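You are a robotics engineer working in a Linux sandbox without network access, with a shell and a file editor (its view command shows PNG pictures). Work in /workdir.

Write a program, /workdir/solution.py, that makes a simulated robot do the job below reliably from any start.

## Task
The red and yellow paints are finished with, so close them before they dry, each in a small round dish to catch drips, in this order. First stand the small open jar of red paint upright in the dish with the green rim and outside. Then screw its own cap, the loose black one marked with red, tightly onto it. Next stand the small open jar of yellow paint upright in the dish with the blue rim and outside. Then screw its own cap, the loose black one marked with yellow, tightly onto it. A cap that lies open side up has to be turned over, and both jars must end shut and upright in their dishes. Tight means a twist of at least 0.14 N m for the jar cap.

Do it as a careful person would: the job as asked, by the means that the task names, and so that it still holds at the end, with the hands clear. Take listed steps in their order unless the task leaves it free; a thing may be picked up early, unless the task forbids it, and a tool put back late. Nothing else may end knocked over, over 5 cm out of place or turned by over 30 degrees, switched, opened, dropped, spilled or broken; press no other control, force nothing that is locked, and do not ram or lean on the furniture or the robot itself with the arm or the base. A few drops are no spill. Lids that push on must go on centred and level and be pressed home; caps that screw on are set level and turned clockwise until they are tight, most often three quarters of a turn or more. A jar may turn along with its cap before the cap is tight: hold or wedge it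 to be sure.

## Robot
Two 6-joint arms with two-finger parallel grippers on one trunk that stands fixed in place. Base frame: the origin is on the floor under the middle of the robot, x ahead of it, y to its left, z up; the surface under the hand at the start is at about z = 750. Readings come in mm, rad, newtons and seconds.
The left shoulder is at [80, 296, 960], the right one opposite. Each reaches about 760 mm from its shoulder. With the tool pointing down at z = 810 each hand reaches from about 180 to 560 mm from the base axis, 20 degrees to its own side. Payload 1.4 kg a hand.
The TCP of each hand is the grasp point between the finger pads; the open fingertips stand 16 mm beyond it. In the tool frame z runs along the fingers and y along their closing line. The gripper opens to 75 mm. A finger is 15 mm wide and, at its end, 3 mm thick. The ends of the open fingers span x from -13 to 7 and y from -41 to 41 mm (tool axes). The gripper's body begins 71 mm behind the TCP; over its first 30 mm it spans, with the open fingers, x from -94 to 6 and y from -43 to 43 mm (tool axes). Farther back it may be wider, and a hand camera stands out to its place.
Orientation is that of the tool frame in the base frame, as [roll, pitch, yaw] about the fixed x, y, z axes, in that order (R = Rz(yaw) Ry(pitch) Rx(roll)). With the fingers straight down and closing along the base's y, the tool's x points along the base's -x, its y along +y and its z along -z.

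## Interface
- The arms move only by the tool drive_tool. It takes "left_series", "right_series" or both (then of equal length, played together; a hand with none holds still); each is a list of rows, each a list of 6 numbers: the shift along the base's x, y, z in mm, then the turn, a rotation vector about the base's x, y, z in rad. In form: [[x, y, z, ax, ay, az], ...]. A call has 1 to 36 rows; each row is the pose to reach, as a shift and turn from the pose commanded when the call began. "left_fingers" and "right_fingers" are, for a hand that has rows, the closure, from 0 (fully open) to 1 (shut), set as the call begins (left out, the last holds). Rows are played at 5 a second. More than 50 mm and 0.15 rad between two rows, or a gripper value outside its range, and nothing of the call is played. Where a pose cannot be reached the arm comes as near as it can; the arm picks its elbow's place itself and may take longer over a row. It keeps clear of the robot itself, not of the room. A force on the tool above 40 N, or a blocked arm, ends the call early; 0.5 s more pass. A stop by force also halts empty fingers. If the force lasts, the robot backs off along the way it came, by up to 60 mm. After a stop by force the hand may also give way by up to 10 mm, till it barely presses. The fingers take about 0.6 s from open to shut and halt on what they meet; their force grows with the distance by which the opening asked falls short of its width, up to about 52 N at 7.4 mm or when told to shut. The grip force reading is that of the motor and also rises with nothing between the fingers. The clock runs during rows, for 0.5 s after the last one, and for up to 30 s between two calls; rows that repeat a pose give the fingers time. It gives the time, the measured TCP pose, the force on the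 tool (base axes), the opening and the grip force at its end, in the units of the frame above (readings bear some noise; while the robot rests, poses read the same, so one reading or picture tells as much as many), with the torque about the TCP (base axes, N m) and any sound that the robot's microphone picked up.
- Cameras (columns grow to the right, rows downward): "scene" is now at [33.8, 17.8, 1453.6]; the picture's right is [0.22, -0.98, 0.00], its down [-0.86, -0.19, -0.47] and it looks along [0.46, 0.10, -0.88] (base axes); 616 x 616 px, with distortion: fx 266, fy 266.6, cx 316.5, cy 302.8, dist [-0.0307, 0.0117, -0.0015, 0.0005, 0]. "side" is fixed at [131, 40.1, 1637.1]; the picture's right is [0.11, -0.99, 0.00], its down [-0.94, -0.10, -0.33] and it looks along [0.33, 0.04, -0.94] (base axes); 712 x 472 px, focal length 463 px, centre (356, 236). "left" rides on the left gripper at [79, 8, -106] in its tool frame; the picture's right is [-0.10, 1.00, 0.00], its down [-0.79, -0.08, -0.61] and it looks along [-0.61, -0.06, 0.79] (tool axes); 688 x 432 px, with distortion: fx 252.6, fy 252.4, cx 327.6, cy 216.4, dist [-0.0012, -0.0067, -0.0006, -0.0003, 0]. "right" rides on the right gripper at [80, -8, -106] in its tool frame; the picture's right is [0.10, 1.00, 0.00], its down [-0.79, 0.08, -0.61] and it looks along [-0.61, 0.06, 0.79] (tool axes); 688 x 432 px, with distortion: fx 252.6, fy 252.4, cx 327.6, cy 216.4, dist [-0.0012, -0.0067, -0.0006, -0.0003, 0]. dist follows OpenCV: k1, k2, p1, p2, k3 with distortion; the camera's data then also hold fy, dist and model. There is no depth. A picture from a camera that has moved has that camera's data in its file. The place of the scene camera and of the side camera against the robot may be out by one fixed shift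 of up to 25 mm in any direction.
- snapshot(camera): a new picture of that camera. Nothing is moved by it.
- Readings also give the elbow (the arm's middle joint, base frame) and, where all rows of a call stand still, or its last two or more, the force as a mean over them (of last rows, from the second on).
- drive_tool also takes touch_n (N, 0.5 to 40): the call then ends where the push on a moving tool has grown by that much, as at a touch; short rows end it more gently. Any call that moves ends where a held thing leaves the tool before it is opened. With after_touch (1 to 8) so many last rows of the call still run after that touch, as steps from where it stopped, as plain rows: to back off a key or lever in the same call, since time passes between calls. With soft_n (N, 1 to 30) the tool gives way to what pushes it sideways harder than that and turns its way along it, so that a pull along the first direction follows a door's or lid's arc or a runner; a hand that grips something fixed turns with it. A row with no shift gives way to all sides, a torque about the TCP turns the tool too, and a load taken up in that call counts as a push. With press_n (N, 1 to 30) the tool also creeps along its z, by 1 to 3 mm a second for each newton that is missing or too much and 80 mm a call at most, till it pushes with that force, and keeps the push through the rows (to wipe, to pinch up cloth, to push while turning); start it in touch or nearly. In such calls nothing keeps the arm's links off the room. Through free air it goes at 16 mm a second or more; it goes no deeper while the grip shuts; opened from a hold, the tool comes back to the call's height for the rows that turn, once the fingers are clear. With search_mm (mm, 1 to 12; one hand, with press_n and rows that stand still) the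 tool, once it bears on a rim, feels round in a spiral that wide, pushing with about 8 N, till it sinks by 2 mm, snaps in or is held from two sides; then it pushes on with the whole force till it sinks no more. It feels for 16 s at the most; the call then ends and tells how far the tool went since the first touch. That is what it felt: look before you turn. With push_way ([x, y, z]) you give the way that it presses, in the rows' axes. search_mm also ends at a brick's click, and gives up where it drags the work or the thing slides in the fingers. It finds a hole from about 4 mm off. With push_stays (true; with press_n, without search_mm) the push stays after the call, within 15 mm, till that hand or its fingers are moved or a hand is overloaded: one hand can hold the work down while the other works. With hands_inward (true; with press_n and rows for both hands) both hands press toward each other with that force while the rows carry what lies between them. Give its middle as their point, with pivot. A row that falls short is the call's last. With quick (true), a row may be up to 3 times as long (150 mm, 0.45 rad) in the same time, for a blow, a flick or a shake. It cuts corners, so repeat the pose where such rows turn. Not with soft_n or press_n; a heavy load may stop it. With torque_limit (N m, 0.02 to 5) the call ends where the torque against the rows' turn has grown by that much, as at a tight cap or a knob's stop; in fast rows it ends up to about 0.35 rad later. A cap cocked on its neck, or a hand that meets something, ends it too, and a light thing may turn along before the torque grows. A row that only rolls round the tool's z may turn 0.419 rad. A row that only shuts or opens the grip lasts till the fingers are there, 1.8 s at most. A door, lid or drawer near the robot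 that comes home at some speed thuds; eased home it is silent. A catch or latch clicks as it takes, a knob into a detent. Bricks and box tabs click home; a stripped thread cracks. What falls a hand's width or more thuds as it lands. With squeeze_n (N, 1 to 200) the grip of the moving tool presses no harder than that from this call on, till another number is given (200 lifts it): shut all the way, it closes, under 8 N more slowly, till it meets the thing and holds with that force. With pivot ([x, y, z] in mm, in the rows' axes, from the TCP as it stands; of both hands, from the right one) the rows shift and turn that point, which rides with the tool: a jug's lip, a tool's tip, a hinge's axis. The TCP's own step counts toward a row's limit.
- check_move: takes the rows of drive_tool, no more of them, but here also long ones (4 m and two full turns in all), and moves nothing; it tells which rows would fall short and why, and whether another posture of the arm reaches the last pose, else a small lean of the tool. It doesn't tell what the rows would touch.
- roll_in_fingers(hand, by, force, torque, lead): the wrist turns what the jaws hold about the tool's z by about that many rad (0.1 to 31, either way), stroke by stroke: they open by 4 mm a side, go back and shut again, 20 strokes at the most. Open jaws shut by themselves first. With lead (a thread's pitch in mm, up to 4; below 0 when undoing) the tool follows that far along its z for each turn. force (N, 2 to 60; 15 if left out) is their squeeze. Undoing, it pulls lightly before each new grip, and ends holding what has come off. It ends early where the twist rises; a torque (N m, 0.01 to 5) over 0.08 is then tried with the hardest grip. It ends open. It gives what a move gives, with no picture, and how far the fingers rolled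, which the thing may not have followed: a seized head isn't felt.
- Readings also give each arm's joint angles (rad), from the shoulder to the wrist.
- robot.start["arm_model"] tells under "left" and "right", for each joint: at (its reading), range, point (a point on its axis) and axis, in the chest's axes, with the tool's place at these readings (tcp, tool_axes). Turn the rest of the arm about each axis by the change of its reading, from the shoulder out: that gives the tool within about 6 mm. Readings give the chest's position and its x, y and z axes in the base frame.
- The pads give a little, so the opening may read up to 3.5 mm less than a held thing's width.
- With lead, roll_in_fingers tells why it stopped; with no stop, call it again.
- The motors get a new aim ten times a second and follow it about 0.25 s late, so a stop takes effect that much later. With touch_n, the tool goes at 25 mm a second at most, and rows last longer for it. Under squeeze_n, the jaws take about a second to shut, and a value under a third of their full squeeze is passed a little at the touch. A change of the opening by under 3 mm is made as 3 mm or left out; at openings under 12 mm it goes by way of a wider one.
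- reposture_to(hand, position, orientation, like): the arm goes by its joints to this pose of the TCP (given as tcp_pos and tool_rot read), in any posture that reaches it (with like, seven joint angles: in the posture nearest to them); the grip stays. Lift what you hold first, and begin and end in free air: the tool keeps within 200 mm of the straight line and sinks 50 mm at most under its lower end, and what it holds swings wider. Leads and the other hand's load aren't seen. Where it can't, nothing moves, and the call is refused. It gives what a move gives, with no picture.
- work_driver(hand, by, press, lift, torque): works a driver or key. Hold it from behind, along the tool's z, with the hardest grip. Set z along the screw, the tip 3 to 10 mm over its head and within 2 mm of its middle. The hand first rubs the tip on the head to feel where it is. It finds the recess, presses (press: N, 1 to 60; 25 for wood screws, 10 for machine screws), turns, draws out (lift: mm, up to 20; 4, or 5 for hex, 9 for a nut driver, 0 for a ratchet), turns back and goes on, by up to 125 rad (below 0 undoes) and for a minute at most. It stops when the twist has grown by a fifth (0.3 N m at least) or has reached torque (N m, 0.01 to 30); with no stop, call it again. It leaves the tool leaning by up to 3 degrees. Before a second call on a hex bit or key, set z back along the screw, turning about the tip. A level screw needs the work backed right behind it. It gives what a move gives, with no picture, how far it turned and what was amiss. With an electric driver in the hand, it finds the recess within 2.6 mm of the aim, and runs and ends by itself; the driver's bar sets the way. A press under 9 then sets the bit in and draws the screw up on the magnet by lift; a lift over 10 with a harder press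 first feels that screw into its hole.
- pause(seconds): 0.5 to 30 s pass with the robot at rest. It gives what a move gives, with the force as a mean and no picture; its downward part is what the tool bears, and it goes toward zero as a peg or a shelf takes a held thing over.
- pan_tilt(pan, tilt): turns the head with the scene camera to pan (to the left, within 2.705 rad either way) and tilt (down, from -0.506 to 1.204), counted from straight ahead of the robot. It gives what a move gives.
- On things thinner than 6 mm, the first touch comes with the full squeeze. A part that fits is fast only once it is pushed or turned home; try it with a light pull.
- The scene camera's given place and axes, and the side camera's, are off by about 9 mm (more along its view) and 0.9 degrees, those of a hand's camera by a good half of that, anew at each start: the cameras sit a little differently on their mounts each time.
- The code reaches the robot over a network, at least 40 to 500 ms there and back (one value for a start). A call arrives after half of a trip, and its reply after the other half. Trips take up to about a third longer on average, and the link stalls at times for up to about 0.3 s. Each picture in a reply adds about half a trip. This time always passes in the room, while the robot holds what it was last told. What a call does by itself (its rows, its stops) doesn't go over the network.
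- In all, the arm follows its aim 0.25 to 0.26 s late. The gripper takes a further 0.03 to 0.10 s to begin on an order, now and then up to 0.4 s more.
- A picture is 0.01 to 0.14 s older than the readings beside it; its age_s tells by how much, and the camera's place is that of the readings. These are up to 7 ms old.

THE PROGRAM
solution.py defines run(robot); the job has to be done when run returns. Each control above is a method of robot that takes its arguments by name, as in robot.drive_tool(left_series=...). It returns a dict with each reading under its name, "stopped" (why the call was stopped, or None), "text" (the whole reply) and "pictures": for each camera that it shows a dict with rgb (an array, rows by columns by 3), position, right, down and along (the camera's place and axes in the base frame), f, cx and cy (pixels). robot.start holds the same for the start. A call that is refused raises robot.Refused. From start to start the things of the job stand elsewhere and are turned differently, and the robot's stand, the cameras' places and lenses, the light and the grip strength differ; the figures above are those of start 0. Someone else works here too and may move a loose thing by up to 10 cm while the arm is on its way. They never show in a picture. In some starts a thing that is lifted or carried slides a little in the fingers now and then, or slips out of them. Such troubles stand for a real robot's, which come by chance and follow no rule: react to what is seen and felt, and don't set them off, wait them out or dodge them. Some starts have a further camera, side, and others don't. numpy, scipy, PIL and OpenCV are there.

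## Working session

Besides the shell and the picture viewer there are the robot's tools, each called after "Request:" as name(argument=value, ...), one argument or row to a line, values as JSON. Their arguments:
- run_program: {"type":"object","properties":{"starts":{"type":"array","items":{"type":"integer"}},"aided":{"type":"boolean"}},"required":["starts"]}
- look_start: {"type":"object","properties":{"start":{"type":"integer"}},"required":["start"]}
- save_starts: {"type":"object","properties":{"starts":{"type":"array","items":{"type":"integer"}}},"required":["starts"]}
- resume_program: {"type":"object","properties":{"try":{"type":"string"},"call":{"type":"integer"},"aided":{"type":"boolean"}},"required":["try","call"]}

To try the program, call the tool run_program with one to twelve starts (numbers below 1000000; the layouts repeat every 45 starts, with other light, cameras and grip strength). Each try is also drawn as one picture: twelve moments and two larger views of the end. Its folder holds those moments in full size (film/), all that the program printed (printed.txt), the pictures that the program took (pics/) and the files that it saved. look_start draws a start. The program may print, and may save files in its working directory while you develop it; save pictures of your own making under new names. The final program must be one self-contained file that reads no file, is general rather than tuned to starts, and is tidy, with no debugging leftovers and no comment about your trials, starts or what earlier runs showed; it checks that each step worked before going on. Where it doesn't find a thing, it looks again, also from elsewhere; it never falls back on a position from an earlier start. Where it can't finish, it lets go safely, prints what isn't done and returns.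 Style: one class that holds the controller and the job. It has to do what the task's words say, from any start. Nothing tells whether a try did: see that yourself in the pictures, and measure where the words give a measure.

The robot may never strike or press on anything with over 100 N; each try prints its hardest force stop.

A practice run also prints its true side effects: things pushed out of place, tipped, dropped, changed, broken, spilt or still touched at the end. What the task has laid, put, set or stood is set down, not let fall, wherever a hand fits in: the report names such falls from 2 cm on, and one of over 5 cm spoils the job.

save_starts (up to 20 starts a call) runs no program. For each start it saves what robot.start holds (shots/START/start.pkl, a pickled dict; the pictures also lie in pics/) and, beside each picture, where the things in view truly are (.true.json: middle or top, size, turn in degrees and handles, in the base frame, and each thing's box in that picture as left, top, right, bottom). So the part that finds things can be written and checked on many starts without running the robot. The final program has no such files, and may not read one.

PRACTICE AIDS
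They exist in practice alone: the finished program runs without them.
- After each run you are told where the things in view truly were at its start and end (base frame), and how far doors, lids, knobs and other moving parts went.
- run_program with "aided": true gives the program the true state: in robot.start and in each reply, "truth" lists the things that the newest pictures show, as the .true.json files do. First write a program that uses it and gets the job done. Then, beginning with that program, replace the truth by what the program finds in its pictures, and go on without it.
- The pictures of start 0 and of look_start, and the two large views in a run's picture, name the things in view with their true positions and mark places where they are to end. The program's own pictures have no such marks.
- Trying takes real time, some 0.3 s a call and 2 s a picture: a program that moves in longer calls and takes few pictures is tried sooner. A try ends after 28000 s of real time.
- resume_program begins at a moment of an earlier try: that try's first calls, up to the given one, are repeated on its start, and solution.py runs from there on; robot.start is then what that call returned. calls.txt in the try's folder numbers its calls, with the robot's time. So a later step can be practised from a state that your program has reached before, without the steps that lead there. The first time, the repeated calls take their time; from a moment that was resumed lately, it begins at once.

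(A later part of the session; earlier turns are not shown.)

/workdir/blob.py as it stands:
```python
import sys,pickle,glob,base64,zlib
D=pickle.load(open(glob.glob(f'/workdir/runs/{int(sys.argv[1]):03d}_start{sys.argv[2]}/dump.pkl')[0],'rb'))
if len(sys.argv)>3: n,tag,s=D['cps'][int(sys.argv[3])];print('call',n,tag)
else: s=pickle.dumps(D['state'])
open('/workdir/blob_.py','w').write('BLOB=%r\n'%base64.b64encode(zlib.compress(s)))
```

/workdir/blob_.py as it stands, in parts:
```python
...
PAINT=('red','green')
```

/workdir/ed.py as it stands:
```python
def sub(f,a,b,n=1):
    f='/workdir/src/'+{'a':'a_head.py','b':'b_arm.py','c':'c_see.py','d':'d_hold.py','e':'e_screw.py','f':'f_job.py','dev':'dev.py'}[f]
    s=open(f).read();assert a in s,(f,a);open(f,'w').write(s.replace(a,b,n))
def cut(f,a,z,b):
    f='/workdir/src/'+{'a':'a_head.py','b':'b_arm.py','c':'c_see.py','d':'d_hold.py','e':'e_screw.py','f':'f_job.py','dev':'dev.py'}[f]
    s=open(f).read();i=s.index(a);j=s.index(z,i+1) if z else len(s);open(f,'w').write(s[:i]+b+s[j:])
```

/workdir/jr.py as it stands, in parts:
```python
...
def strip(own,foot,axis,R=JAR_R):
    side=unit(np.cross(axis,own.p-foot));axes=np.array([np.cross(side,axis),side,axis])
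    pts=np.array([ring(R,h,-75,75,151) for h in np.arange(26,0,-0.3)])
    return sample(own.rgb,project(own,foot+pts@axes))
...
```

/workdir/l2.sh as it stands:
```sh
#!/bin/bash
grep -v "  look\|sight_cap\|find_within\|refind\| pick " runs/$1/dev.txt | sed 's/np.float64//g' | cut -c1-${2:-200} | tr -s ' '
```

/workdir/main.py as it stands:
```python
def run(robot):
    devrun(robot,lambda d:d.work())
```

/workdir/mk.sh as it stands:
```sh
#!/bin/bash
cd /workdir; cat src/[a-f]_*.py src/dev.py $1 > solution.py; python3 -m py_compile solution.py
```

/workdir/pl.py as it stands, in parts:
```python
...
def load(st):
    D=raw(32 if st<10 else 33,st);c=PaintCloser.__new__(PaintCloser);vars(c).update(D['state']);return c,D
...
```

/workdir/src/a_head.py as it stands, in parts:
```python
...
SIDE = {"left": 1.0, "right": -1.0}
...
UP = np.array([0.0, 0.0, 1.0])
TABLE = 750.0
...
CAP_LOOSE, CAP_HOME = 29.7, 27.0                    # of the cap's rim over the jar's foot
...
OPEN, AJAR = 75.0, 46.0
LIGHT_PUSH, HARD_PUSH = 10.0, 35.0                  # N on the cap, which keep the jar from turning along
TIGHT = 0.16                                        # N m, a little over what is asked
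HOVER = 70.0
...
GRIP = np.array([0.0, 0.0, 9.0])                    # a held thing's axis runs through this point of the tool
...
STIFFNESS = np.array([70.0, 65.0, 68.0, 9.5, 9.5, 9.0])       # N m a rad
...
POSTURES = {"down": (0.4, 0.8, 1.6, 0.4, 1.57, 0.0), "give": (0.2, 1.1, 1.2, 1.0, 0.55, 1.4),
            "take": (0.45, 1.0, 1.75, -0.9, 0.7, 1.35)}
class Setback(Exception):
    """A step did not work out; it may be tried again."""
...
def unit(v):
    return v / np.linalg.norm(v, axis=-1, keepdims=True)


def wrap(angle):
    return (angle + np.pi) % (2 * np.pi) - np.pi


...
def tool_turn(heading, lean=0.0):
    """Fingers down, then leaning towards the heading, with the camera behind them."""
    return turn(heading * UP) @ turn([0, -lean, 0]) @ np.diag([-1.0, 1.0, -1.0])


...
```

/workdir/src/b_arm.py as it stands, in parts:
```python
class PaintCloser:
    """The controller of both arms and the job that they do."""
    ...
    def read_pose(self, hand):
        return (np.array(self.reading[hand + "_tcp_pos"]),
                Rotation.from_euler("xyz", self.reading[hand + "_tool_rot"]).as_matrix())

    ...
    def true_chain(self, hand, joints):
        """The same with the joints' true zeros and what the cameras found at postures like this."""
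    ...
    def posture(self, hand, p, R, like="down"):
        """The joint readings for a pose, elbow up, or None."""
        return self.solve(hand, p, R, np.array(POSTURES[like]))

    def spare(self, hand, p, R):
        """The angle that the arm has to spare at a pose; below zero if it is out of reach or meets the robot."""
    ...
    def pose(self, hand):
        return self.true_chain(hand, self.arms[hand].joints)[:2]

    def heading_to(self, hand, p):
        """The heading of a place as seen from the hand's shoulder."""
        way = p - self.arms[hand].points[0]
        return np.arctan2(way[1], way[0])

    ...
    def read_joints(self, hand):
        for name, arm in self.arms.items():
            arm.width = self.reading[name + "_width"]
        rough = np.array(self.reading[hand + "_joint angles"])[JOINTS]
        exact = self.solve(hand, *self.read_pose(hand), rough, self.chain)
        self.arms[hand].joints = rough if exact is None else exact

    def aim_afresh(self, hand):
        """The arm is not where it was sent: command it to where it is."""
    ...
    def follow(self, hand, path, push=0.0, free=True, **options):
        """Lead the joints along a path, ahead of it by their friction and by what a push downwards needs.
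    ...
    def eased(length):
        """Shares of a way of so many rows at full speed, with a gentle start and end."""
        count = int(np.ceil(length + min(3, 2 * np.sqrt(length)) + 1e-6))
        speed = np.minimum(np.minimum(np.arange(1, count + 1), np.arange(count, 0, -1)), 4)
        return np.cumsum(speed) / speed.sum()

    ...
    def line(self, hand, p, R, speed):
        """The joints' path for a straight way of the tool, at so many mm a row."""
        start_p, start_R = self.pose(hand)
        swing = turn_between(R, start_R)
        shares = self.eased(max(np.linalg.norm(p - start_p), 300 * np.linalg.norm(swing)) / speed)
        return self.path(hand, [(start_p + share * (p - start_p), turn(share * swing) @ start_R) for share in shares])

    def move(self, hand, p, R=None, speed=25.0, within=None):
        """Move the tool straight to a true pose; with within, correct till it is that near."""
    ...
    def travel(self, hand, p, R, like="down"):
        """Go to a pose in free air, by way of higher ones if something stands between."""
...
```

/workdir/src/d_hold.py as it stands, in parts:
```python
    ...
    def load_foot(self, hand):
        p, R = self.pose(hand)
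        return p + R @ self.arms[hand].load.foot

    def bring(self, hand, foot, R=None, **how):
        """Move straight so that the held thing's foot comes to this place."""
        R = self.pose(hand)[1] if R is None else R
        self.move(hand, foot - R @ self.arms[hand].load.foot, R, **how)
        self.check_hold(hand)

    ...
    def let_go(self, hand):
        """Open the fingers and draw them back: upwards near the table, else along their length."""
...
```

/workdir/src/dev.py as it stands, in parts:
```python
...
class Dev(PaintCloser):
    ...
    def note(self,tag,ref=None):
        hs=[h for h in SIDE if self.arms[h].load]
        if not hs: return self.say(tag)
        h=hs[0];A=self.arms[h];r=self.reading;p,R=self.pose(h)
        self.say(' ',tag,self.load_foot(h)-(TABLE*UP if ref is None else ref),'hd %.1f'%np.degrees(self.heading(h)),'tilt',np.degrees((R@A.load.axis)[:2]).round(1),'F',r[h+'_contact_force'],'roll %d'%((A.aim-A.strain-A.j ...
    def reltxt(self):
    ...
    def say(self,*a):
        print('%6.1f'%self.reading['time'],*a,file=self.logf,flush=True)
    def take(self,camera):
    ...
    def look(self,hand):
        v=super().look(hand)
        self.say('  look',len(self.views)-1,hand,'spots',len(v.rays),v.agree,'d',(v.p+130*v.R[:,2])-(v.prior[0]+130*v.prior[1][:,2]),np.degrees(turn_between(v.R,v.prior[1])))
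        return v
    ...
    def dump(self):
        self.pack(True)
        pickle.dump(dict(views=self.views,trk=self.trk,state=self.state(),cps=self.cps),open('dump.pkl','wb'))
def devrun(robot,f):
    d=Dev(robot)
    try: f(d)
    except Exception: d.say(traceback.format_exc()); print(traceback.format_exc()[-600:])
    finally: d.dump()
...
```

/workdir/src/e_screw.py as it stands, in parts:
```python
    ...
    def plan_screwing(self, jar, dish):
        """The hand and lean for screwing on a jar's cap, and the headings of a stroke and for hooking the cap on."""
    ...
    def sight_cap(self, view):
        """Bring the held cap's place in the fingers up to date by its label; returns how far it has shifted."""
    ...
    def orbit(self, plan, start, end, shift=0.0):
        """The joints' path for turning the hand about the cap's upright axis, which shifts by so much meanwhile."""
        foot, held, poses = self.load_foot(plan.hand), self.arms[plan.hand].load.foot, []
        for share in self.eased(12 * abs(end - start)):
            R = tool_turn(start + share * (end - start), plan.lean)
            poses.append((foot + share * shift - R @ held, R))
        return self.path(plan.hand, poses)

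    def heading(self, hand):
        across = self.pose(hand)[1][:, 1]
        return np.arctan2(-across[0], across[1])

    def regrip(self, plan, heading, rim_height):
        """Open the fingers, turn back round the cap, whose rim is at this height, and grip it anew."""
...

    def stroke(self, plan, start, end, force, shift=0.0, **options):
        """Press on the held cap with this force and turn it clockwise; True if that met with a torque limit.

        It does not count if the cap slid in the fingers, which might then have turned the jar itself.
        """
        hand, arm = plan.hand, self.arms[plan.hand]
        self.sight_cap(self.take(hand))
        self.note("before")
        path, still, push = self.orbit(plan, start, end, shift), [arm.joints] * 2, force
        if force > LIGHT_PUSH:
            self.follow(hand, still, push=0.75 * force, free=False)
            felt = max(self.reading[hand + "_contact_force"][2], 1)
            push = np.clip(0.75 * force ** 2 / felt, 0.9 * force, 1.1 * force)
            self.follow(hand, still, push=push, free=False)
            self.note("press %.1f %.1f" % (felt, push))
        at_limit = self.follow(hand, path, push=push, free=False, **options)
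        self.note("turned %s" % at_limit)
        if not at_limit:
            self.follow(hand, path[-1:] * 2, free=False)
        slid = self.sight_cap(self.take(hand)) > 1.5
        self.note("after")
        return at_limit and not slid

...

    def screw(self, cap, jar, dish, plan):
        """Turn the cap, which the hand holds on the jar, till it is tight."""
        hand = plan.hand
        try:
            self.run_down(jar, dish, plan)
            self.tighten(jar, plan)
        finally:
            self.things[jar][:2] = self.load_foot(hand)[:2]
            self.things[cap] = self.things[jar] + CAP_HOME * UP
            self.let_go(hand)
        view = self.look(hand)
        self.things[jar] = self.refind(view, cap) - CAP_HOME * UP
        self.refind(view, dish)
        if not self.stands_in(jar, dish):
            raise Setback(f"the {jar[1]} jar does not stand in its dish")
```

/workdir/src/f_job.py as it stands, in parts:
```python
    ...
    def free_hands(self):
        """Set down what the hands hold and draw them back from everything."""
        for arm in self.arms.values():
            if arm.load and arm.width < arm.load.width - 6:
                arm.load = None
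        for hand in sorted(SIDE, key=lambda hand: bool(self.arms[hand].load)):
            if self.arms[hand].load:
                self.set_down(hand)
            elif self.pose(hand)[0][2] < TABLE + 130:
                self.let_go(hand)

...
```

View /workdir/start0/pics/000_scene.png

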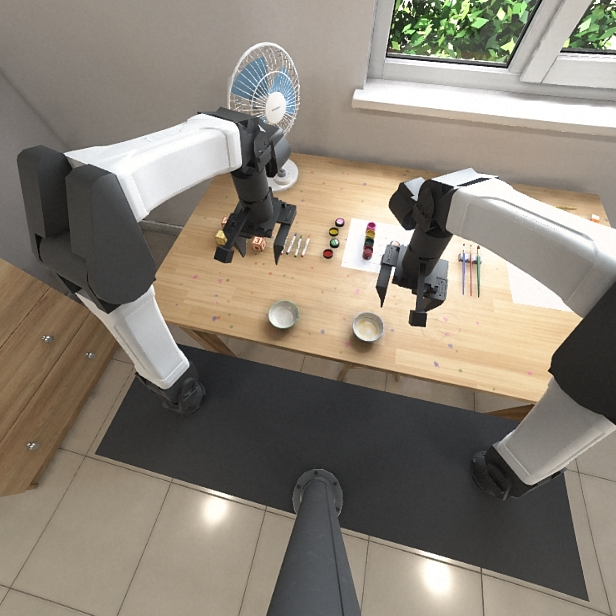

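```bash
cd /workdir && cat > t17.py <<'EOF'
def run(robot):
    def f(d):
        jar,cap,dish=('jar',PAINT[0]),('cap',PAINT[0]),('dish',PAINT[1])
        hand=[h for h in SIDE if d.arms[h].load][0];arm=d.arms[hand]
        mid=d.heading_to(hand,d.things[jar])
        plan=SimpleNamespace(hand=hand,lean=0.0,first=mid+1.3,last=mid-1.3)
        def lag(tag):
            p,R=d.read_pose(hand)
            d.say(tag,'F',d.reading[hand+'_contact_force'],'T',d.reading[hand+'_ft_torque'],'lag',(p-arm.aim_pose[0]).round(1),'stop',d.reading['stopped'])
        def pressed(push,press,h0,h1,lim=None):
            d.regrip(plan,h0,d.things[jar][2]+CAP_HOME);d.sight_cap(d.take(hand));d.note('before')
            path,still=d.orbit(plan,h0,h1),[arm.joints]*2
            d.follow(hand,still,push=push,free=False);lag('pre')
            try:
                r=d.follow(hand,still*4+path+path[-1:],push=push,free=False,press_n=press,**({'torque_limit':lim} if lim else {}));lag('pressed %s %s %s'%(push,press,r));d.note('x')
                if not r: d.aim_afresh(hand)
            except Setback as e: d.note(str(e))
            lag('afresh')
            d.sight_cap(d.take(hand));d.note('after')
        def rolled(push,h0,h1):
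            d.regrip(plan,h0,d.things[jar][2]+CAP_HOME);d.sight_cap(d.take(hand));d.note('before')
            still=[arm.joints]*2
            d.follow(hand,still,push=0.75*push,free=False);d.follow(hand,still,push=push,free=False);lag('pre')
            rows=[[0,0,0,0,0,float(s*(h1-h0))] for s in d.eased(12*abs(h1-h0))]
            d.reading=d.robot.drive_tool(**{hand+'_series':rows+rows[-1:]});d.read_joints(hand);lag('rolled %s'%push);d.note('x')
            d.aim_afresh(hand)
            d.sight_cap(d.take(hand));d.note('after')
        pressed(20,25,mid+.39,mid-.39)
        pressed(25,30,mid+.39,mid-.39)
        rolled(34,mid+.25,mid-.25)
        pressed(25,30,mid+.39,mid-.39,0.16)
        d.let_go(hand)
    devrun(robot,f)
EOF
python3 blob.py 40 1 0; echo "PAINT=('red','green')" >> blob_.py; ./mk.sh "blob_.py t17.py"
```

```text
call 43 down
```

Request:
resume_program(
  try="040_start1",
  call=184,
  aided=true,
)

```text
start 1: the program ran to its end; ended at 428 s after 32 calls; force stops 0; side effects: jar red/cap is still touched; picture: runs/042_start1/film.png
truly, at the start (base frame, mm): 
truly, at the end (base frame, mm): paint jar middle [393.0, 123.0, 776.0], turned 77.0 degrees; mixing dish middle [402.0, 115.0, 765.0], turned 50.0 degrees; paint jar middle [653.0, -65.0, 768.0], turned -90.0 degrees; mixing dish middle [331.0, -142.0, 765.0], turned -130.0 degrees; jar cap middle [393.0, 122.0, 791.0], turned -49.0 degrees; crayon middle [580.0, 157.0, 754.0], turned 2.0 degrees; crayon middle [586.0, 133.0, 754.0], turned -2.0 degrees; crayon middle [586.0, 181.0, 754.0], turned -4.0 degrees; crayon middle [580.0, 205.0, 754.0], turned 3.0 degrees; number block middle [549.0, 280.0, 767.0], turned -93.0 degrees; jar cap middle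 [613.0, 44.0, 756.0], turned 30.0 degrees; number block middle [545.0, 342.0, 767.0], turned -78.0 degrees; letter block middle [610.0, 286.0, 767.0], turned -86.0 degrees; jar cap middle [660.0, 56.0, 756.0], turned -40.0 degrees; paint jar middle [620.0, -65.0, 768.0], turned -90.0 degrees; jar cap middle [569.0, -126.0, 783.0], turned -55.0 degrees
free=False);d.follow(hand,still,push=push,free=False);lag('pre')
                                                   ~~~~~~~~^^^^^^^^^^^^^^^^^^^^^^^^^^^^^^^^^
  File "solution.py", line 550, in follow
    at_limit = self.send(hand, aims + aims[-1:], **options)
  File "solution.py", line 1450, in send
    try: return super().send(hand,aims,**o)
                ~~~~~~~~~~~~^^^^^^^^^^^^^^^
  File "solution.py", line 512, in send
    raise Setback(f"the {hand} arm {stop}")
<run_path>.Setback: the left arm stopped in row 3 (left hand): the arm was blocked; the commanded pose is now the measured one
```

```bash
cd /workdir && ./l2.sh 042_start1 300
```

```text
 387.0 before [407.74 98.34 35.55] hd -8.7 tilt [-0. 0.] F [3.0, -0.6, -0.2] roll 0 31.1 v1 REL -107 c 404,114,791 y38 t0 i 406,112,765 y50 t0 j 404,114,776 y145 t0
 388.8 pre F [-1.5, -0.6, 22.7] T [0.0, -0.31, 0.02] lag [ 12.7 -13. 50.6] stop None
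 394.1 pressed 20 25 False F [1.2, -1.1, 26.2] T [-0.15, -0.41, -0.02] lag [16. -1.4 49.6] stop None
 394.1 x [403.8 100.22 33.03] hd -52.5 tilt [1. 0.3] F [1.2, -1.1, 26.2] roll -21 31.1 
 395.1 afresh F [-1.2, 0.4, -0.2] T [0.06, -0.1, 0.0] lag [1.4 1.1 2.4] stop None
 395.1 after [404.74 100.1 35.48] hd -52.6 tilt [0.8 0.2] F [-1.2, 0.4, -0.2] roll 0 31.1 v2 REL -119 c 402,117,791 y-5 t1 i 406,112,765 y50 t0 j 402,117,776 y114 t0
 405.6 before [405.93 101.32 35.49] hd -8.7 tilt [0. 0.] F [2.9, -2.5, 2.5] roll 0 30.5 v4 REL -119 c 402,117,791 y-5 t0 i 406,112,765 y50 t0 j 402,117,776 y114 t0
 407.3 pre F [-2.3, 0.1, 28.6] T [-0.01, -0.52, -0.01] lag [ 18.5 -15.6 68.7] stop None
 412.6 pressed 25 30 False F [2.2, -0.7, 31.3] T [-0.08, -0.39, 0.05] lag [19. -2.3 58.9] stop None
 412.6 x [398.82 104.07 29.03] hd -52.9 tilt [ 0.8 -0.3] F [2.2, -0.7, 31.3] roll -21 30.5 
 413.6 afresh F [-3.9, 1.8, 1.6] T [0.01, -0.14, -0.01] lag [ 3.2 -1. 5.8] stop None
 413.6 after [402.28 102.48 35.11] hd -52.9 tilt [ 0.1 -0.1] F [-3.9, 1.8, 1.6] roll 0 30.5 v5 REL -126 c 400,119,791 y-49 t0 i 406,112,765 y49 t0 j 399,119,776 y77 t0
 423.8 before [403.85 104.48 35.45] hd -16.8 tilt [ 0. -0.2] F [1.2, -0.6, 0.1] roll 2 31.4 v7 REL -126 c 400,120,791 y-49 t0 i 406,112,765 y49 t0 j 400,120,776 y77 t0
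 427.7 TEXT ['stops so far: 1']
 427.7 Traceback (most recent call last):
 File "solution.py", line 1465, in devrun
 try: f(d)
 ~^^^
 File "solution.py", line 1510, in f
 rolled(34,mid+.25,mid-.25)
 ~~~~~~^^^^^^^^^^^^^^^^^^^^
 File "solution.py", line 1503, in rolled
 d.follow(hand,still,push=0.75*push,free=False);d.follow(hand,still,push=push,free=False);lag('pre')
 ~~~~~~~~^^^^^^^^^^^^^^^^^^^^^^^^^^^^^^^^^
 File "solution.py", line 550, in follow
 at_limit = self.send(hand, aims + aims[-1:], **options)
 File "solution.py", line 1450, in send
 try: return super().send(hand,aims,**o)
 ~~~~~~~~~~~~^^^^^^^^^^^^^^^
 File "solution.py", line 512, in send
 raise Setback(f"the {hand} arm {stop}")
<run_path>.Setback: the left arm stopped in row 3 (left hand): the arm was blocked; the commanded pose is now the measured one
```

```bash
cd /workdir && cat > t18.py <<'EOF'
def run(robot):
    def f(d):
        jar,cap,dish=('jar',PAINT[0]),('cap',PAINT[0]),('dish',PAINT[1])
        hand=[h for h in SIDE if d.arms[h].load][0];arm=d.arms[hand]
        other='left' if hand=='right' else 'right';side=SIDE[other]
        plan=SimpleNamespace(hand=hand,lean=0.0)
        h0=0.6
        d.bring(hand,d.load_foot(hand)+60*UP,speed=12)
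        place=np.array([400.0,-30*side,TABLE+170])
        d.bring(hand,place,tool_turn(h0),within=1.5)
        d.look(hand)
        z=unit(np.array([0.25,-side,0.0]));R=np.c_[UP,np.cross(z,UP),z]
        grip=lambda gap:d.load_foot(hand)-(CAP_HOME-12)*UP-gap*z-R@GRIP
        d.grip(other,AJAR+10)
        d.travel(other,grip(80),R,'give')
        for gap in (50,25,0):
            d.move(other,grip(gap),R,speed=10,within=1.5);d.look(other)
        d.say('width',d.grip(other,0))
        d.sight_cap(d.take(hand));d.note('before')
        def rep(tag):
            r=d.reading
            d.say(tag,'hdA %.1f hdB %.1f'%(np.degrees(d.heading(hand)),np.degrees(d.heading(other))),'FA',r[hand+'_contact_force'],'TA',r[hand+'_ft_torque'],'FB',r[other+'_contact_force'],'TB',r[other+'_ft_torque'],'lagA',((arm.aim-arm.joints)*1000).round(0),d.reltxt())
        foot=d.load_foot(hand)
        def go(h):
            Rr=tool_turn(h);d.follow(hand,d.line(hand,foot-Rr@arm.load.foot,Rr,10),free=False);d.read_joints(other);d.take(hand);rep('%.0f'%np.degrees(h-h0))
        for a in (15,30,45,30,20,15,10,5,0,-5,-10,-15,-20,-25,-30,-35,-40,-45,-50,-55,-60,-65,-70,-75,-80,-85):
            go(h0+np.radians(a))
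    devrun(robot,f)
EOF
./mk.sh "blob_.py t18.py"
```

```text
(no output)
```

Request:
resume_program(
  try="040_start1",
  call=184,
  aided=true,
)

```text
start 1: the program ran to its end; ended at 377 s after 1 calls; force stops 0; side effects: jar red/cap is still touched; picture: runs/043_start1/film.png
truly, at the start (base frame, mm): 
truly, at the end (base frame, mm): paint jar middle [402.0, 115.0, 834.0], turned 145.0 degrees; mixing dish middle [406.0, 112.0, 765.0], turned 50.0 degrees; paint jar middle [653.0, -65.0, 768.0], turned -90.0 degrees; mixing dish middle [331.0, -142.0, 765.0], turned -130.0 degrees; jar cap middle [402.0, 114.0, 849.0], turned 38.0 degrees; crayon middle [580.0, 157.0, 754.0], turned 2.0 degrees; crayon middle [586.0, 133.0, 754.0], turned -2.0 degrees; crayon middle [586.0, 181.0, 754.0], turned -4.0 degrees; crayon middle [580.0, 205.0, 754.0], turned 3.0 degrees; number block middle [549.0, 280.0, 767.0], turned -93.0 degrees; jar cap middle [613.0, 44.0, 756.0], turned 30.0 degrees; jar cap middle [660.0, 56.0, 756.0], turned -40.0 degrees; number block middle [545.0, 342.0, 767.0], turned -78.0 degrees; letter block middle [610.0, 286.0, 767.0], turned -86.0 degrees; paint jar middle [620.0, -65.0, 768.0], turned -90.0 degrees; jar cap middle [569.0, -126.0, 783.0], turned -55.0 degrees
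^^^^^^^^^^^^^^^^^^^^^^
  File "solution.py", line 585, in move
    self.follow(hand, self.line(hand, p, R, speed))
                      ~~~~~~~~~^^^^^^^^^^^^^^^^^^^
  File "solution.py", line 580, in line
    return self.path(hand, [(start_p + share * (p - start_p), turn(share * swing) @ start_R) for share in shares])
           ~~~~~~~~~^^^^^^^^^^^^^^^^^^^^^^^^^^^^^^^^^^^^^^^^^^^^^^^^^^^^^^^^^^^^^^^^^^^^^^^^^^^^^^^^^^^^^^^^^^^^^^
  File "solution.py", line 572, in path
    raise Setback(f"the {hand} arm cannot reach along its way")
<run_path>.Setback: the left arm cannot reach along its way
```

```bash
cd /workdir && ./l2.sh 043_start1 300
```

```text
 377.0 Traceback (most recent call last):
 File "solution.py", line 1465, in devrun
 try: f(d)
 ~^^^
 File "solution.py", line 1490, in f
 d.bring(hand,place,tool_turn(h0),within=1.5)
 ~~~~~~~^^^^^^^^^^^^^^^^^^^^^^^^^^^^^^^^^^^^^
 File "solution.py", line 1046, in bring
 self.move(hand, foot - R @ self.arms[hand].load.foot, R, **how)
 ~~~~~~~~~^^^^^^^^^^^^^^^^^^^^^^^^^^^^^^^^^^^^^^^^^^^^^^^^^^^^^^
 File "solution.py", line 585, in move
 self.follow(hand, self.line(hand, p, R, speed))
 ~~~~~~~~~^^^^^^^^^^^^^^^^^^^
 File "solution.py", line 580, in line
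 return self.path(hand, [(start_p + share * (p - start_p), turn(share * swing) @ start_R) for share in shares])
 ~~~~~~~~~^^^^^^^^^^^^^^^^^^^^^^^^^^^^^^^^^^^^^^^^^^^^^^^^^^^^^^^^^^^^^^^^^^^^^^^^^^^^^^^^^^^^^^^^^^^^^^
 File "solution.py", line 572, in path
 raise Setback(f"the {hand} arm cannot reach along its way")
<run_path>.Setback: the left arm cannot reach along its way
```

```bash
cd /workdir && cat > stub.py <<'EOF'
import pickle,glob,sys
src=''.join(open(f).read() for f in sorted(glob.glob('/workdir/src/[a-f]_*.py')))
exec(src)
np.set_printoptions(precision=2, suppress=True, linewidth=190)
class RB:
    def check_move(s,**k): return {'text':'ok'}
def load(run,st,cp=None):
    D=pickle.load(open(f'/workdir/runs/{run:03d}_start{st}/dump.pkl','rb'))
    d=PaintCloser.__new__(PaintCloser);vars(d).update(D['state'] if cp is None else pickle.loads(D['cps'][cp][2]));d.robot=RB();return d
EOF
cat > x.py <<'EOF'
from stub import *
d=load(40,1,0)
print(d.arms['left'].limits)
for p in ([400,30,920],[380,60,900],[360,60,900],[380,100,890]):
  print(p,[ (h,round(d.spare('left',np.array(p,float),tool_turn(h)),2)) for h in (-1.4,-1,-.5,0,.3,.6,1)])
  z=unit(np.array([0.25,1,0.0]));R=np.c_[UP,np.cross(z,UP),z]
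  for g in (0,80): print('   ',d.posture('right',np.array(p)-15*UP-g*z,R,'give'))
EOF
./py x.py
```

```text
[[-2.58  3.02]
 [-1.54  2.06]
 [ 0.54  3.05]
 [-1.54  1.54]
 [ 0.03  3.11]
 [-2.06  2.06]]
[400, 30, 920] [(-1.4, -1.0), (-1, -1.0), (-0.5, -1.0), (0, -1.0), (0.3, np.float64(-0.01)), (0.6, np.float64(0.04)), (1, np.float64(0.1))]
    None
    None
[380, 60, 900] [(-1.4, np.float64(0.17)), (-1, np.float64(0.14)), (-0.5, np.float64(0.13)), (0, np.float64(0.16)), (0.3, np.float64(0.18)), (0.6, np.float64(0.21)), (1, np.float64(0.25))]
    None
    None
[360, 60, 900] [(-1.4, np.float64(0.21)), (-1, np.float64(0.19)), (-0.5, np.float64(0.18)), (0, np.float64(0.2)), (0.3, np.float64(0.23)), (0.6, np.float64(0.25)), (1, np.float64(0.29))]
    None
    None
[380, 100, 890] [(-1.4, np.float64(0.27)), (-1, np.float64(0.25)), (-0.5, np.float64(0.24)), (0, np.float64(0.25)), (0.3, np.float64(0.27)), (0.6, np.float64(0.29)), (1, np.float64(0.33))]
    None
    None
```

```bash
cd /workdir && cat > x.py <<'EOF'
from stub import *
d=load(40,1,0)
def marg(h,q):
    L=d.arms[h].limits;return min((q-L[:,0]).min(),(L[:,1]-q).min())
for p in ([380,100,860],[400,60,850],[330,60,880],[420,120,860]):
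  print(p)
  for lean in (-50,-60,-70,-80,-90,-100,50,70,90):
    row=[]
    for hd in range(0,181,15):
        # pointing direction hd
        R=tool_turn(np.radians(hd)+(np.pi if lean<0 else 0),np.radians(lean))
        best=-1
        for like in POSTURES:
            q=d.posture('right',np.array(p,float),R,like)
            if q is not None: best=max(best,marg('right',q))
        row.append('%5.2f'%best if best>0 else '  .  ')
    print(lean,*row)
EOF
./py x.py
```

```text
[380, 100, 860]
-50   .     .     .     .     .     .     .     .    0.39   .     .     .     .  
-60   .     .     .     .     .     .     .     .    0.40   .     .     .     .  
-70   .     .     .     .     .     .     .     .    0.31   .     .     .     .  
-80   .     .     .     .     .     .     .     .    0.13   .     .     .     .  
-90   .     .     .     .     .     .     .     .     .     .     .     .     .  
-100   .     .     .     .     .     .     .     .     .     .     .     .     .  
50  0.81  0.98  1.20  1.15  1.16  1.15  0.94  0.77  0.62   .     .     .     .  
70  0.51  0.77  0.71  0.63  0.64  0.73  0.71  0.46  0.32   .     .     .     .  
90  0.17  0.06   .     .     .     .    0.06  0.17   .     .     .     .     .  
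[400, 60, 850]
-50   .     .     .     .     .     .     .    0.12  0.53   .     .     .     .  
-60   .     .     .     .     .     .     .    0.07  0.48   .     .     .     .  
-70   .     .     .     .     .     .     .     .    0.31   .     .     .     .  
-80   .     .     .     .     .     .     .     .    0.14   .     .     .     .  
-90   .     .     .     .     .     .     .     .     .     .     .     .     .  
-100   .     .     .     .     .     .     .     .     .     .     .     .     .  
50  0.85  1.04  1.09  1.05  1.07  1.07  0.88  0.73  0.63  0.06   .     .     .  
70  0.58  0.76  0.60  0.55  0.58  0.71  0.62  0.40  0.31   .     .     .     .  
90  0.06   .     .     .     .     .     .    0.13   .     .     .     .     .  
[330, 60, 880]
-50   .     .     .     .     .     .     .     .    0.41  0.40   .     .     .  
-60   .     .     .     .     .     .     .     .    0.43  0.30   .     .     .  
-70   .     .     .     .     .     .     .     .    0.31  0.11   .     .     .  
-80   .     .     .     .     .     .     .     .    0.13   .     .     .     .  
-90   .     .     .     .     .     .     .     .     .     .     .     .     .  
-100   .     .     .     .     .     .     .     .     .     .     .     .     .  
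50  0.78  0.94  0.95  0.89  0.89  0.94  0.95  0.78  0.67  0.37   .     .     .  
70  0.46  0.70  0.64  0.57  0.57  0.63  0.71  0.46  0.32   .     .     .     .  
90  0.07   .     .     .     .     .     .     .     .     .     .     .     .  
[420, 120, 860]
-50   .     .     .     .     .     .     .     .    0.21   .     .     .     .  
-60   .     .     .     .     .     .     .     .    0.24   .     .     .     .  
-70   .     .     .     .     .     .     .     .    0.25   .     .     .     .  
-80   .     .     .     .     .     .     .     .    0.13   .     .     .     .  
-90   .     .     .     .     .     .     .     .     .     .     .     .     .  
-100   .     .     .     .     .     .     .     .     .     .     .     .     .  
50  0.75  0.97  1.09  1.14  1.13  1.05  0.89  0.62  0.07   .     .     .     .  
70  0.56  0.82  0.79  0.72  0.74  0.84  0.69  0.45  0.31   .     .     .     .  
90  0.28  0.17  0.08  0.04  0.05  0.11  0.20  0.27   .     .     .     .     .  
```

```bash
cd /workdir && python3 - <<'EOF'
s=open('t18.py').read()
s=s.replace("np.array([400.0,-30*side,TABLE+170])","np.array([370.0,-70*side,TABLE+140])").replace("h0=0.6","h0=0.3")
s=s.replace("z=unit(np.array([0.25,-side,0.0]));R=np.c_[UP,np.cross(z,UP),z]","R=tool_turn(np.radians(120)+np.pi,np.radians(-70));z=R[:,2]")
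s=s.replace("(CAP_HOME-12)","(CAP_HOME-10)")
open('t18.py','w').write(s)
EOF
cat > x.py <<'EOF'
from stub import *
d=load(40,1,0)
R=tool_turn(np.radians(120)+np.pi,np.radians(-70));z=R[:,2]
for g in (0,80): print(d.posture('right',np.array([370,70,873.])-g*z-R@GRIP,R,'give'))
print([ (h,round(d.spare('left',np.array([370,70,899.]),tool_turn(h)),2)) for h in (-1.4,-1,-.5,0,.3,.6,1.1)])
EOF
./py x.py; ./mk.sh "blob_.py t18.py"
```

```text
[0.55 1.   1.35 0.79 0.34 1.48]
[0.38 1.12 1.02 1.39 0.39 1.05]
[(-1.4, np.float64(0.21)), (-1, np.float64(0.19)), (-0.5, np.float64(0.18)), (0, np.float64(0.2)), (0.3, np.float64(0.22)), (0.6, np.float64(0.25)), (1.1, np.float64(0.29))]
```

Request:
resume_program(
  try="040_start1",
  call=184,
  aided=true,
)

```text
start 1: the program ran to its end; ended at 491 s after 71 calls; force stops 0; side effects: jar red/cap is still touched; picture: runs/044_start1/film.png
truly, at the start (base frame, mm): 
truly, at the end (base frame, mm): paint jar middle [357.0, 98.0, 882.0], turned -150.0 degrees; mixing dish middle [406.0, 112.0, 765.0], turned 50.0 degrees; paint jar middle [653.0, -65.0, 768.0], turned -90.0 degrees; mixing dish middle [331.0, -142.0, 765.0], turned -130.0 degrees; jar cap middle [357.0, 97.0, 897.0], turned 84.0 degrees; crayon middle [586.0, 133.0, 754.0], turned -2.0 degrees; crayon middle [580.0, 157.0, 754.0], turned 2.0 degrees; crayon middle [586.0, 181.0, 754.0], turned -4.0 degrees; jar cap middle [613.0, 44.0, 756.0], turned 30.0 degrees; crayon middle [580.0, 205.0, 754.0], turned 3.0 degrees; jar cap middle [569.0, -126.0, 783.0], turned -55.0 degrees; number block middle [549.0, 280.0, 767.0], turned -93.0 degrees; paint jar middle [569.0, -126.0, 768.0], turned -55.0 degrees; paint jar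 middle [620.0, -65.0, 768.0], turned -90.0 degrees; jar cap middle [660.0, 56.0, 756.0], turned -40.0 degrees; letter block middle [610.0, 286.0, 767.0], turned -86.0 degrees
ead_joints(other);d.take(hand);rep('%.0f'%np.degrees(h-h0))
                    ~~~~~~~~^^^^^^^^^^^^^^^^^^^^^^^^^^^^^^^^^^^^^^^^^^^^^^^^^^^^^^^^^^
  File "solution.py", line 550, in follow
    at_limit = self.send(hand, aims + aims[-1:], **options)
  File "solution.py", line 1450, in send
    try: return super().send(hand,aims,**o)
                ~~~~~~~~~~~~^^^^^^^^^^^^^^^
  File "solution.py", line 512, in send
    raise Setback(f"the {hand} arm {stop}")
<run_path>.Setback: the left arm stopped in row 18 (right hand): the held thing left the tool; the commanded pose is now the measured one
```

```bash
cd /workdir && ./l2.sh 044_start1 300
```

```text
 409.1 width 31.1
 409.1 before [368.58 68.7 140.5 ] hd 16.8 tilt [0.3 0.4] F [3.4, -1.5, -0.5] roll 8 31.4 v4 REL -106 c 366,83,896 y161 t1 j 366,83,881 y-93 t0
 412.6 15 hdA 31.8 hdB -59.9 FA [3.6, -2.5, 0.2] TA [-0.01, -0.08, -0.05] FB [-0.8, -1.3, -0.1] TB [0.12, 0.03, -0.01] lagA [ -4. -16. 5. -1. 4. 11.] v5 REL -92 c 366,83,896 y176 t0 j 366,83,881 y-92 t0
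 416.1 30 hdA 46.9 hdB -59.9 FA [3.1, -2.5, 0.2] TA [-0.01, -0.04, -0.01] FB [3.2, 0.6, -0.8] TB [0.03, -0.01, 0.03] lagA [ -4. -14. 5. -0. -1. 9.] v6 REL -77 c 366,83,897 y-169 t0 j 366,83,881 y-92 t0
 419.7 45 hdA 62.0 hdB -59.9 FA [7.2, -3.8, 0.4] TA [0.1, 0.08, -0.06] FB [1.6, -0.2, 0.5] TB [-0.08, -0.12, 0.03] lagA [ -3. -11. 2. 1. -4. 9.] v7 REL -62 c 366,84,897 y-154 t0 j 366,84,881 y-92 t0
 423.0 30 hdA 47.4 hdB -60.1 FA [-3.5, 2.3, -0.2] TA [0.0, -0.09, 0.09] FB [2.3, 0.5, 1.0] TB [0.08, 0.01, 0.01] lagA [ 2. 16. -11. 4. -0. -10.] v8 REL -77 c 366,84,897 y-169 t0 j 366,84,881 y-92 t0
 425.9 20 hdA 37.2 hdB -60.1 FA [-6.6, 3.2, -0.7] TA [-0.06, -0.07, 0.06] FB [1.2, 0.7, 0.1] TB [0.03, 0.01, -0.01] lagA [ 2. 15. -11. 4. 10. -8.] v9 REL -86 c 366,84,896 y-179 t0 j 366,84,881 y-93 t0
 428.4 15 hdA 32.4 hdB -60.1 FA [-4.0, 2.6, 0.0] TA [-0.02, -0.03, 0.08] FB [1.8, 0.1, -0.7] TB [0.02, 0.01, -0.04] lagA [ 4. 15. -11. 3. 11. -9.] v10 REL -90 c 366,84,897 y177 t1 j 366,84,881 y-93 t0
 430.7 10 hdA 27.2 hdB -60.1 FA [0.3, -1.3, 0.1] TA [0.04, -0.02, 0.1] FB [1.8, 0.6, 0.6] TB [-0.02, 0.02, 0.01] lagA [ 3. 16. -13. 6. 9. -7.] v11 REL -96 c 366,84,897 y171 t0 j 366,84,881 y-93 t0
 433.1 5 hdA 22.4 hdB -60.1 FA [-2.1, 1.4, 0.5] TA [-0.14, -0.1, 0.1] FB [1.4, -0.5, -0.7] TB [0.14, 0.04, -0.04] lagA [ 3. 11. -6. -1. 10. -9.] v12 REL -100 c 366,84,896 y167 t1 j 366,84,881 y-93 t1
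 435.4 0 hdA 17.8 hdB -60.1 FA [-4.4, 3.6, 0.0] TA [-0.12, -0.05, 0.18] FB [1.2, -0.2, -0.2] TB [0.04, 0.06, -0.09] lagA [ 4. 14. -12. 3. 11. -16.] v13 REL -105 c 366,84,896 y162 t1 j 366,84,881 y-93 t1
 437.8 -5 hdA 12.9 hdB -60.1 FA [-5.1, 3.3, -1.0] TA [-0.15, -0.12, 0.18] FB [1.1, 0.1, -0.6] TB [0.1, 0.0, -0.09] lagA [ 4. 10. -4. -5. 10. -16.] v14 REL -110 c 366,84,897 y157 t1 j 366,84,881 y-93 t0
 440.2 -10 hdA 8.1 hdB -60.2 FA [-3.7, 1.7, -0.4] TA [-0.09, -0.01, 0.21] FB [0.7, 0.2, 0.3] TB [0.05, 0.07, -0.14] lagA [ 6. 13. -9. -5. 12. -20.] v15 REL -115 c 366,84,897 y152 t0 j 366,84,881 y-93 t0
 442.7 -15 hdA 3.4 hdB -60.1 FA [-7.2, 4.8, -0.4] TA [-0.12, -0.16, 0.3] FB [1.3, -0.3, -0.1] TB [0.09, 0.02, -0.18] lagA [ 6. 6. 1. -8. 9. -24.] v16 REL -119 c 366,84,897 y148 t0 j 366,84,881 y-93 t0
 445.3 -20 hdA -1.3 hdB -60.1 FA [-2.9, 2.6, 0.6] TA [-0.08, 0.02, 0.25] FB [0.9, 0.6, -0.3] TB [0.06, 0.05, -0.16] lagA [ 8. 12. -8. -5. 10. -28.] v17 REL -124 c 366,84,896 y143 t0 j 366,84,881 y-93 t0
 447.8 -25 hdA -4.2 hdB -60.2 FA [-3.9, 3.4, -0.7] TA [-0.05, 0.07, 0.55] FB [0.1, 0.4, 0.3] TB [0.09, 0.0, -0.55] lagA [ 10. 15. -13. -7. 9. -63.] v18 REL -127 c 367,84,896 y140 t0 j 366,84,881 y-93 t0
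 450.6 -30 hdA -5.8 hdB -60.4 FA [-3.3, 3.1, 0.4] TA [-0.08, 0.07, 1.12] FB [0.8, -0.3, 0.0] TB [0.22, -0.02, -1.01] lagA [ 17. 10. -3. -6. 8. -114.] v19 REL -128 c 368,83,897 y139 t0 j 368,83,882 y-93 t1
 453.7 -35 hdA -10.0 hdB -60.8 FA [-0.8, 0.2, 1.1] TA [0.08, 0.05, 1.29] FB [1.5, 0.1, 0.1] TB [0.2, -0.04, -1.2] lagA [ 20. 5. 6. -12. 8. -126.] v20 REL -128 c 370,83,897 y135 t0 j 369,83,882 y-97 t0
 456.9 -40 hdA -16.1 hdB -60.9 FA [-0.2, 0.9, 0.4] TA [0.02, 0.19, 1.03] FB [0.4, 0.4, -0.9] TB [0.13, -0.04, -1.0] lagA [ 19. 5. 12. -9. 5. -107.] v21 REL -128 c 369,85,897 y129 t0 j 369,85,882 y-103 t0
 460.1 -45 hdA -20.4 hdB -60.7 FA [-0.1, 0.9, 2.4] TA [0.05, 0.16, 1.18] FB [1.1, 1.0, -0.3] TB [0.18, -0.06, -1.08] lagA [ 20. 11. 11. -6. 3. -119.] v22 REL -129 c 368,85,896 y124 t0 j 368,85,881 y-107 t1
 463.2 -50 hdA -26.0 hdB -61.0 FA [-0.6, 1.9, 0.6] TA [0.14, 0.2, 1.03] FB [0.7, 0.3, 0.6] TB [0.0, -0.03, -0.93] lagA [ 20. 6. 1. -12. 1. -108.] v23 REL -128 c 368,86,896 y119 t1 j 368,86,881 y-113 t1
 466.4 -55 hdA -29.3 hdB -60.9 FA [2.2, -1.0, -0.7] TA [0.11, 0.15, 1.37] FB [-0.6, -0.1, 0.6] TB [0.02, -0.18, -1.25] lagA [ 24. -17. 6. -7. -5. -134.] v24 REL -128 c 368,86,896 y116 t1 j 367,86,881 y-116 t1
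 469.7 -60 hdA -32.0 hdB -60.7 FA [2.6, -0.6, -0.7] TA [0.15, 0.38, 1.66] FB [0.1, 0.8, -0.5] TB [0.1, -0.3, -1.5] lagA [ 29. -15. 4. -7. -6. -169.] v25 REL -128 c 368,87,897 y113 t1 j 368,87,881 y-119 t1
 473.4 -65 hdA -36.3 hdB -60.0 FA [7.6, -1.7, 0.8] TA [-0.06, 0.58, 1.76] FB [-0.8, -0.9, 0.0] TB [0.22, -0.57, -1.63] lagA [ 34. -18. 3. -4. -1. -177.] v26 REL -127 c 367,88,896 y109 t1 j 367,88,880 y-124 t1
 477.2 -70 hdA -38.6 hdB -59.8 FA [5.9, -0.8, 0.2] TA [-0.11, 0.86, 2.28] FB [-1.3, -1.1, 0.2] TB [0.41, -0.77, -2.05] lagA [ 41. -17. 5. -5. 5. -217.] v27 REL -127 c 367,89,896 y107 t0 j 368,89,881 y-126 t2
 481.4 -75 hdA -44.5 hdB -58.6 FA [8.9, 0.1, 0.3] TA [-0.25, 1.14, 2.13] FB [-2.4, -1.5, 0.5] TB [0.56, -1.1, -1.9] lagA [ 47. -19. 6. -13. 16. -194.] v28 REL -126 c 366,92,896 y101 t1 j 366,92,881 y-133 t1
 485.3 -80 hdA -45.9 hdB -58.4 FA [5.6, 1.9, -0.9] TA [-0.19, 1.34, 2.68] FB [-2.6, -1.6, 0.0] TB [0.59, -1.31, -2.38] lagA [ 57. -21. 6. -9. 23. -247.] v29 REL -126 c 366,93,895 y100 t1 j 366,93,879 y-134 t1
 490.7 Traceback (most recent call last):
 File "solution.py", line 1465, in devrun
 try: f(d)
 ~^^^
 File "solution.py", line 1507, in f
 go(h0+np.radians(a))
 ~~^^^^^^^^^^^^^^^^^^
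 File "solution.py", line 1505, in go
 Rr=tool_turn(h);d.follow(hand,d.line(hand,foot-Rr@arm.load.foot,Rr,10),free=False);d.read_joints(other);d.take(hand);rep('%.0f'%np.degrees(h-h0))
 ~~~~~~~~^^^^^^^^^^^^^^^^^^^^^^^^^^^^^^^^^^^^^^^^^^^^^^^^^^^^^^^^^^
 File "solution.py", line 550, in follow
 at_limit = self.send(hand, aims + aims[-1:], **options)
 File "solution.py", line 1450, in send
 try: return super().send(hand,aims,**o)
 ~~~~~~~~~~~~^^^^^^^^^^^^^^^
 File "solution.py", line 512, in send
 raise Setback(f"the {hand} arm {stop}")
<run_path>.Setback: the left arm stopped in row 18 (right hand): the held thing left the tool; the commanded pose is now the measured one
```

```bash
cd /workdir && cat > x.py <<'EOF'
from ed import *
cut('e','    def stroke(self','    def screw(self','''    def give(self, hand):
        """By how many mm the command has to lie under the tool for each newton of a push downwards."""
        lever = self.true_chain(hand, self.arms[hand].joints)[2][2]
        return (lever ** 2 / STIFFNESS).sum() / 1000

    def stroke(self, plan, start, end, middle, hard=False, **options):
        """Press on the held cap, turn it clockwise and draw it towards the middle of its dish.

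        True if that met with a torque limit, unless the cap slid in the fingers.
        """
        hand, arm = plan.hand, self.arms[plan.hand]
        self.sight_cap(self.take(hand))
        self.note("before")
        path = self.orbit(plan, start, end, np.clip(middle - self.load_foot(hand), -5, 5) * [1, 1, 0])
        if hard:
            still, push = [arm.joints] * 2, min(0.85 * HARD_PUSH, MOST_LAG / self.give(hand))
            self.follow(hand, still, push=push, free=False)
            self.note("press %.1f %.2f" % (push, self.give(hand)))
            at_limit = self.follow(hand, 4 * still + path, push=push, free=False, press_n=HARD_PUSH, **options)
            self.note("turned %s" % at_limit)
            if not at_limit:
                self.aim_afresh(hand)
        else:
            at_limit = self.follow(hand, path, push=LIGHT_PUSH, free=False)
            self.follow(hand, path[-1:] * 2, free=False)
        slid = self.sight_cap(self.take(hand)) > 1.5
        self.note("after")
        return at_limit and not slid

    def run_down(self, jar, dish, plan):
        """Turn the held cap by well over its thread's length."""
        turned, start = 0.0, plan.first + wrap(self.heading(plan.hand) - plan.first)
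        while turned < 7.0:
            if start < plan.last + 0.6:
                start = plan.first
                self.regrip(plan, start, self.things[jar][2] + max(CAP_HOME, CAP_LOOSE - 0.45 * turned))
            self.stroke(plan, start, plan.last, self.things[dish])
            turned, start = turned + start - plan.last, plan.last

    def tighten(self, jar, dish, plan):
        """Make short strokes under a hard push till one meets with the twist that is asked, and two more."""
        def hard_stroke(**options):
            heading = (plan.first + plan.last) / 2
            self.regrip(plan, heading + 0.39, self.things[jar][2] + CAP_HOME)
            return self.stroke(plan, heading + 0.39, heading - 0.39, self.things[dish], hard=True, **options)

        if not any(hard_stroke(torque_limit=TIGHT) for _ in range(5)):
            raise Setback(f"the {jar[1]} cap does not get tight")
        for _ in range(2):
            hard_stroke()

''')
sub('e','self.tighten(jar, plan)','self.tighten(jar, dish, plan)')
sub('a','LIGHT_PUSH, HARD_PUSH = 10.0, 35.0 ','LIGHT_PUSH, HARD_PUSH = 10.0, 30.0 ')
sub('a','TIGHT = 0.16 ','MOST_LAG = 65.0                                     # of the tool behind its command; much more counts as blocked\nTIGHT = 0.15 ')
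sub('f','elif self.pose(hand)[0][2] < TABLE + 130:','elif self.pose(hand)[0][2] < TABLE + 90 or self.arms[hand].width < AJAR - 5:')
EOF
./py x.py
cat > t19.py <<'EOF'
def run(robot):
    def f(d):
        jar,cap,dish=('jar',PAINT[0]),('cap',PAINT[0]),('dish',PAINT[1])
        plan=d.plan_screwing(jar,dish)
        d.screw(cap,jar,dish,plan)
    devrun(robot,f)
EOF
for s in 2 3 8; do grep -h "CP \|plan_screwing" runs/039_start$s/dev.txt | head -6| cut -c1-150; done
```

```text
  75.0 CP 0 call 32 stand_in_dish
 171.8 plan_screwing [('jar', 'red'), ('dish', 'green')] -> namespace(hand='left', lean=np.float64(0.0), first=np.float64(0.8220602704199894), last=np
 171.8 CP 1 call 85 ready_cap
 197.4 CP 2 call 93 hand_over
 281.1 CP 3 call 131 put_on
 321.9 CP 4 call 146 screw
  63.7 CP 0 call 32 stand_in_dish
 147.0 plan_screwing [('jar', 'red'), ('dish', 'green')] -> namespace(hand='left', lean=np.float64(0.0), first=np.float64(0.8446617471700355), last=np
 147.0 CP 1 call 83 ready_cap
 164.3 CP 2 call 90 hand_over
 240.1 CP 3 call 131 put_on
 276.6 CP 4 call 147 screw
  64.8 CP 0 call 32 stand_in_dish
 148.6 plan_screwing [('jar', 'red'), ('dish', 'green')] -> namespace(hand='left', lean=np.float64(0.0), first=np.float64(0.7305049681444684), last=np
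 148.6 CP 1 call 207 ready_cap
 184.3 CP 2 call 217 hand_over
 259.0 CP 3 call 256 put_on
 286.2 CP 4 call 271 screw
```

```bash
cd /workdir && ./mk.sh main.py && cat > l3.sh <<'EOF'
#!/bin/bash
# very compact: setbacks, hooks, hard strokes
for r in runs/$1_start*; do echo "== $r $(tail -1 $r/dev.txt | cut -c1-6) s"; python3 - $r <<'P'
import re,sys
out=[];cur=''
for l in open(sys.argv[1]+'/dev.txt'):
    t=l[:6].strip()
    if 'SETBACK' in l or 'Traceback' in l or 'Error' in l or 'TEXT' in l and 'stops so far' not in l: out.append('\n  !!'+l.strip()[:170]+'\n ')
    m=re.search(r'CP (\d+) call (\d+) (\w+)',l)
    if m: out.append(('\n ' if m[3] in('stand_in_dish','screw') else '')+'[%s:%s %s]'%(m[1],m[2],m[3][:5]))
    if re.match(r'\s*\S+\s+down \[',l): out.append('hook%.0f'%float(l.split('[')[1].split(']')[0].split()[2]))
    m=re.search(r'press ([\d.]+) ([\d.]+)',l)
    if m: out.append('P%s'%m[1])
    m=re.search(r'turned (\w+).* F \[.*, ([-\d.]+)\] roll (-?\d+)',l)
    if m: out.append('%s/F%s/r%s'%(m[1][0],m[2],m[3]))
    m=re.search(r' after .*REL (-?\d+) c (-?\d+),(-?\d+),(\d+) y\S+ t(\d+)(?: i (-?\d+),(-?\d+),\d+ y(\S+))?',l)
    if m: out.append('R%s'%m[1]+('(%d,%d)'%(int(m[2])-int(m[6]),int(m[3])-int(m[7])) if m[6] else ''))
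print(' '.join(out))
P
cat $r/printed.txt | cut -c1-150; done
EOF
chmod +x l3.sh
```

```text
(no output)
```

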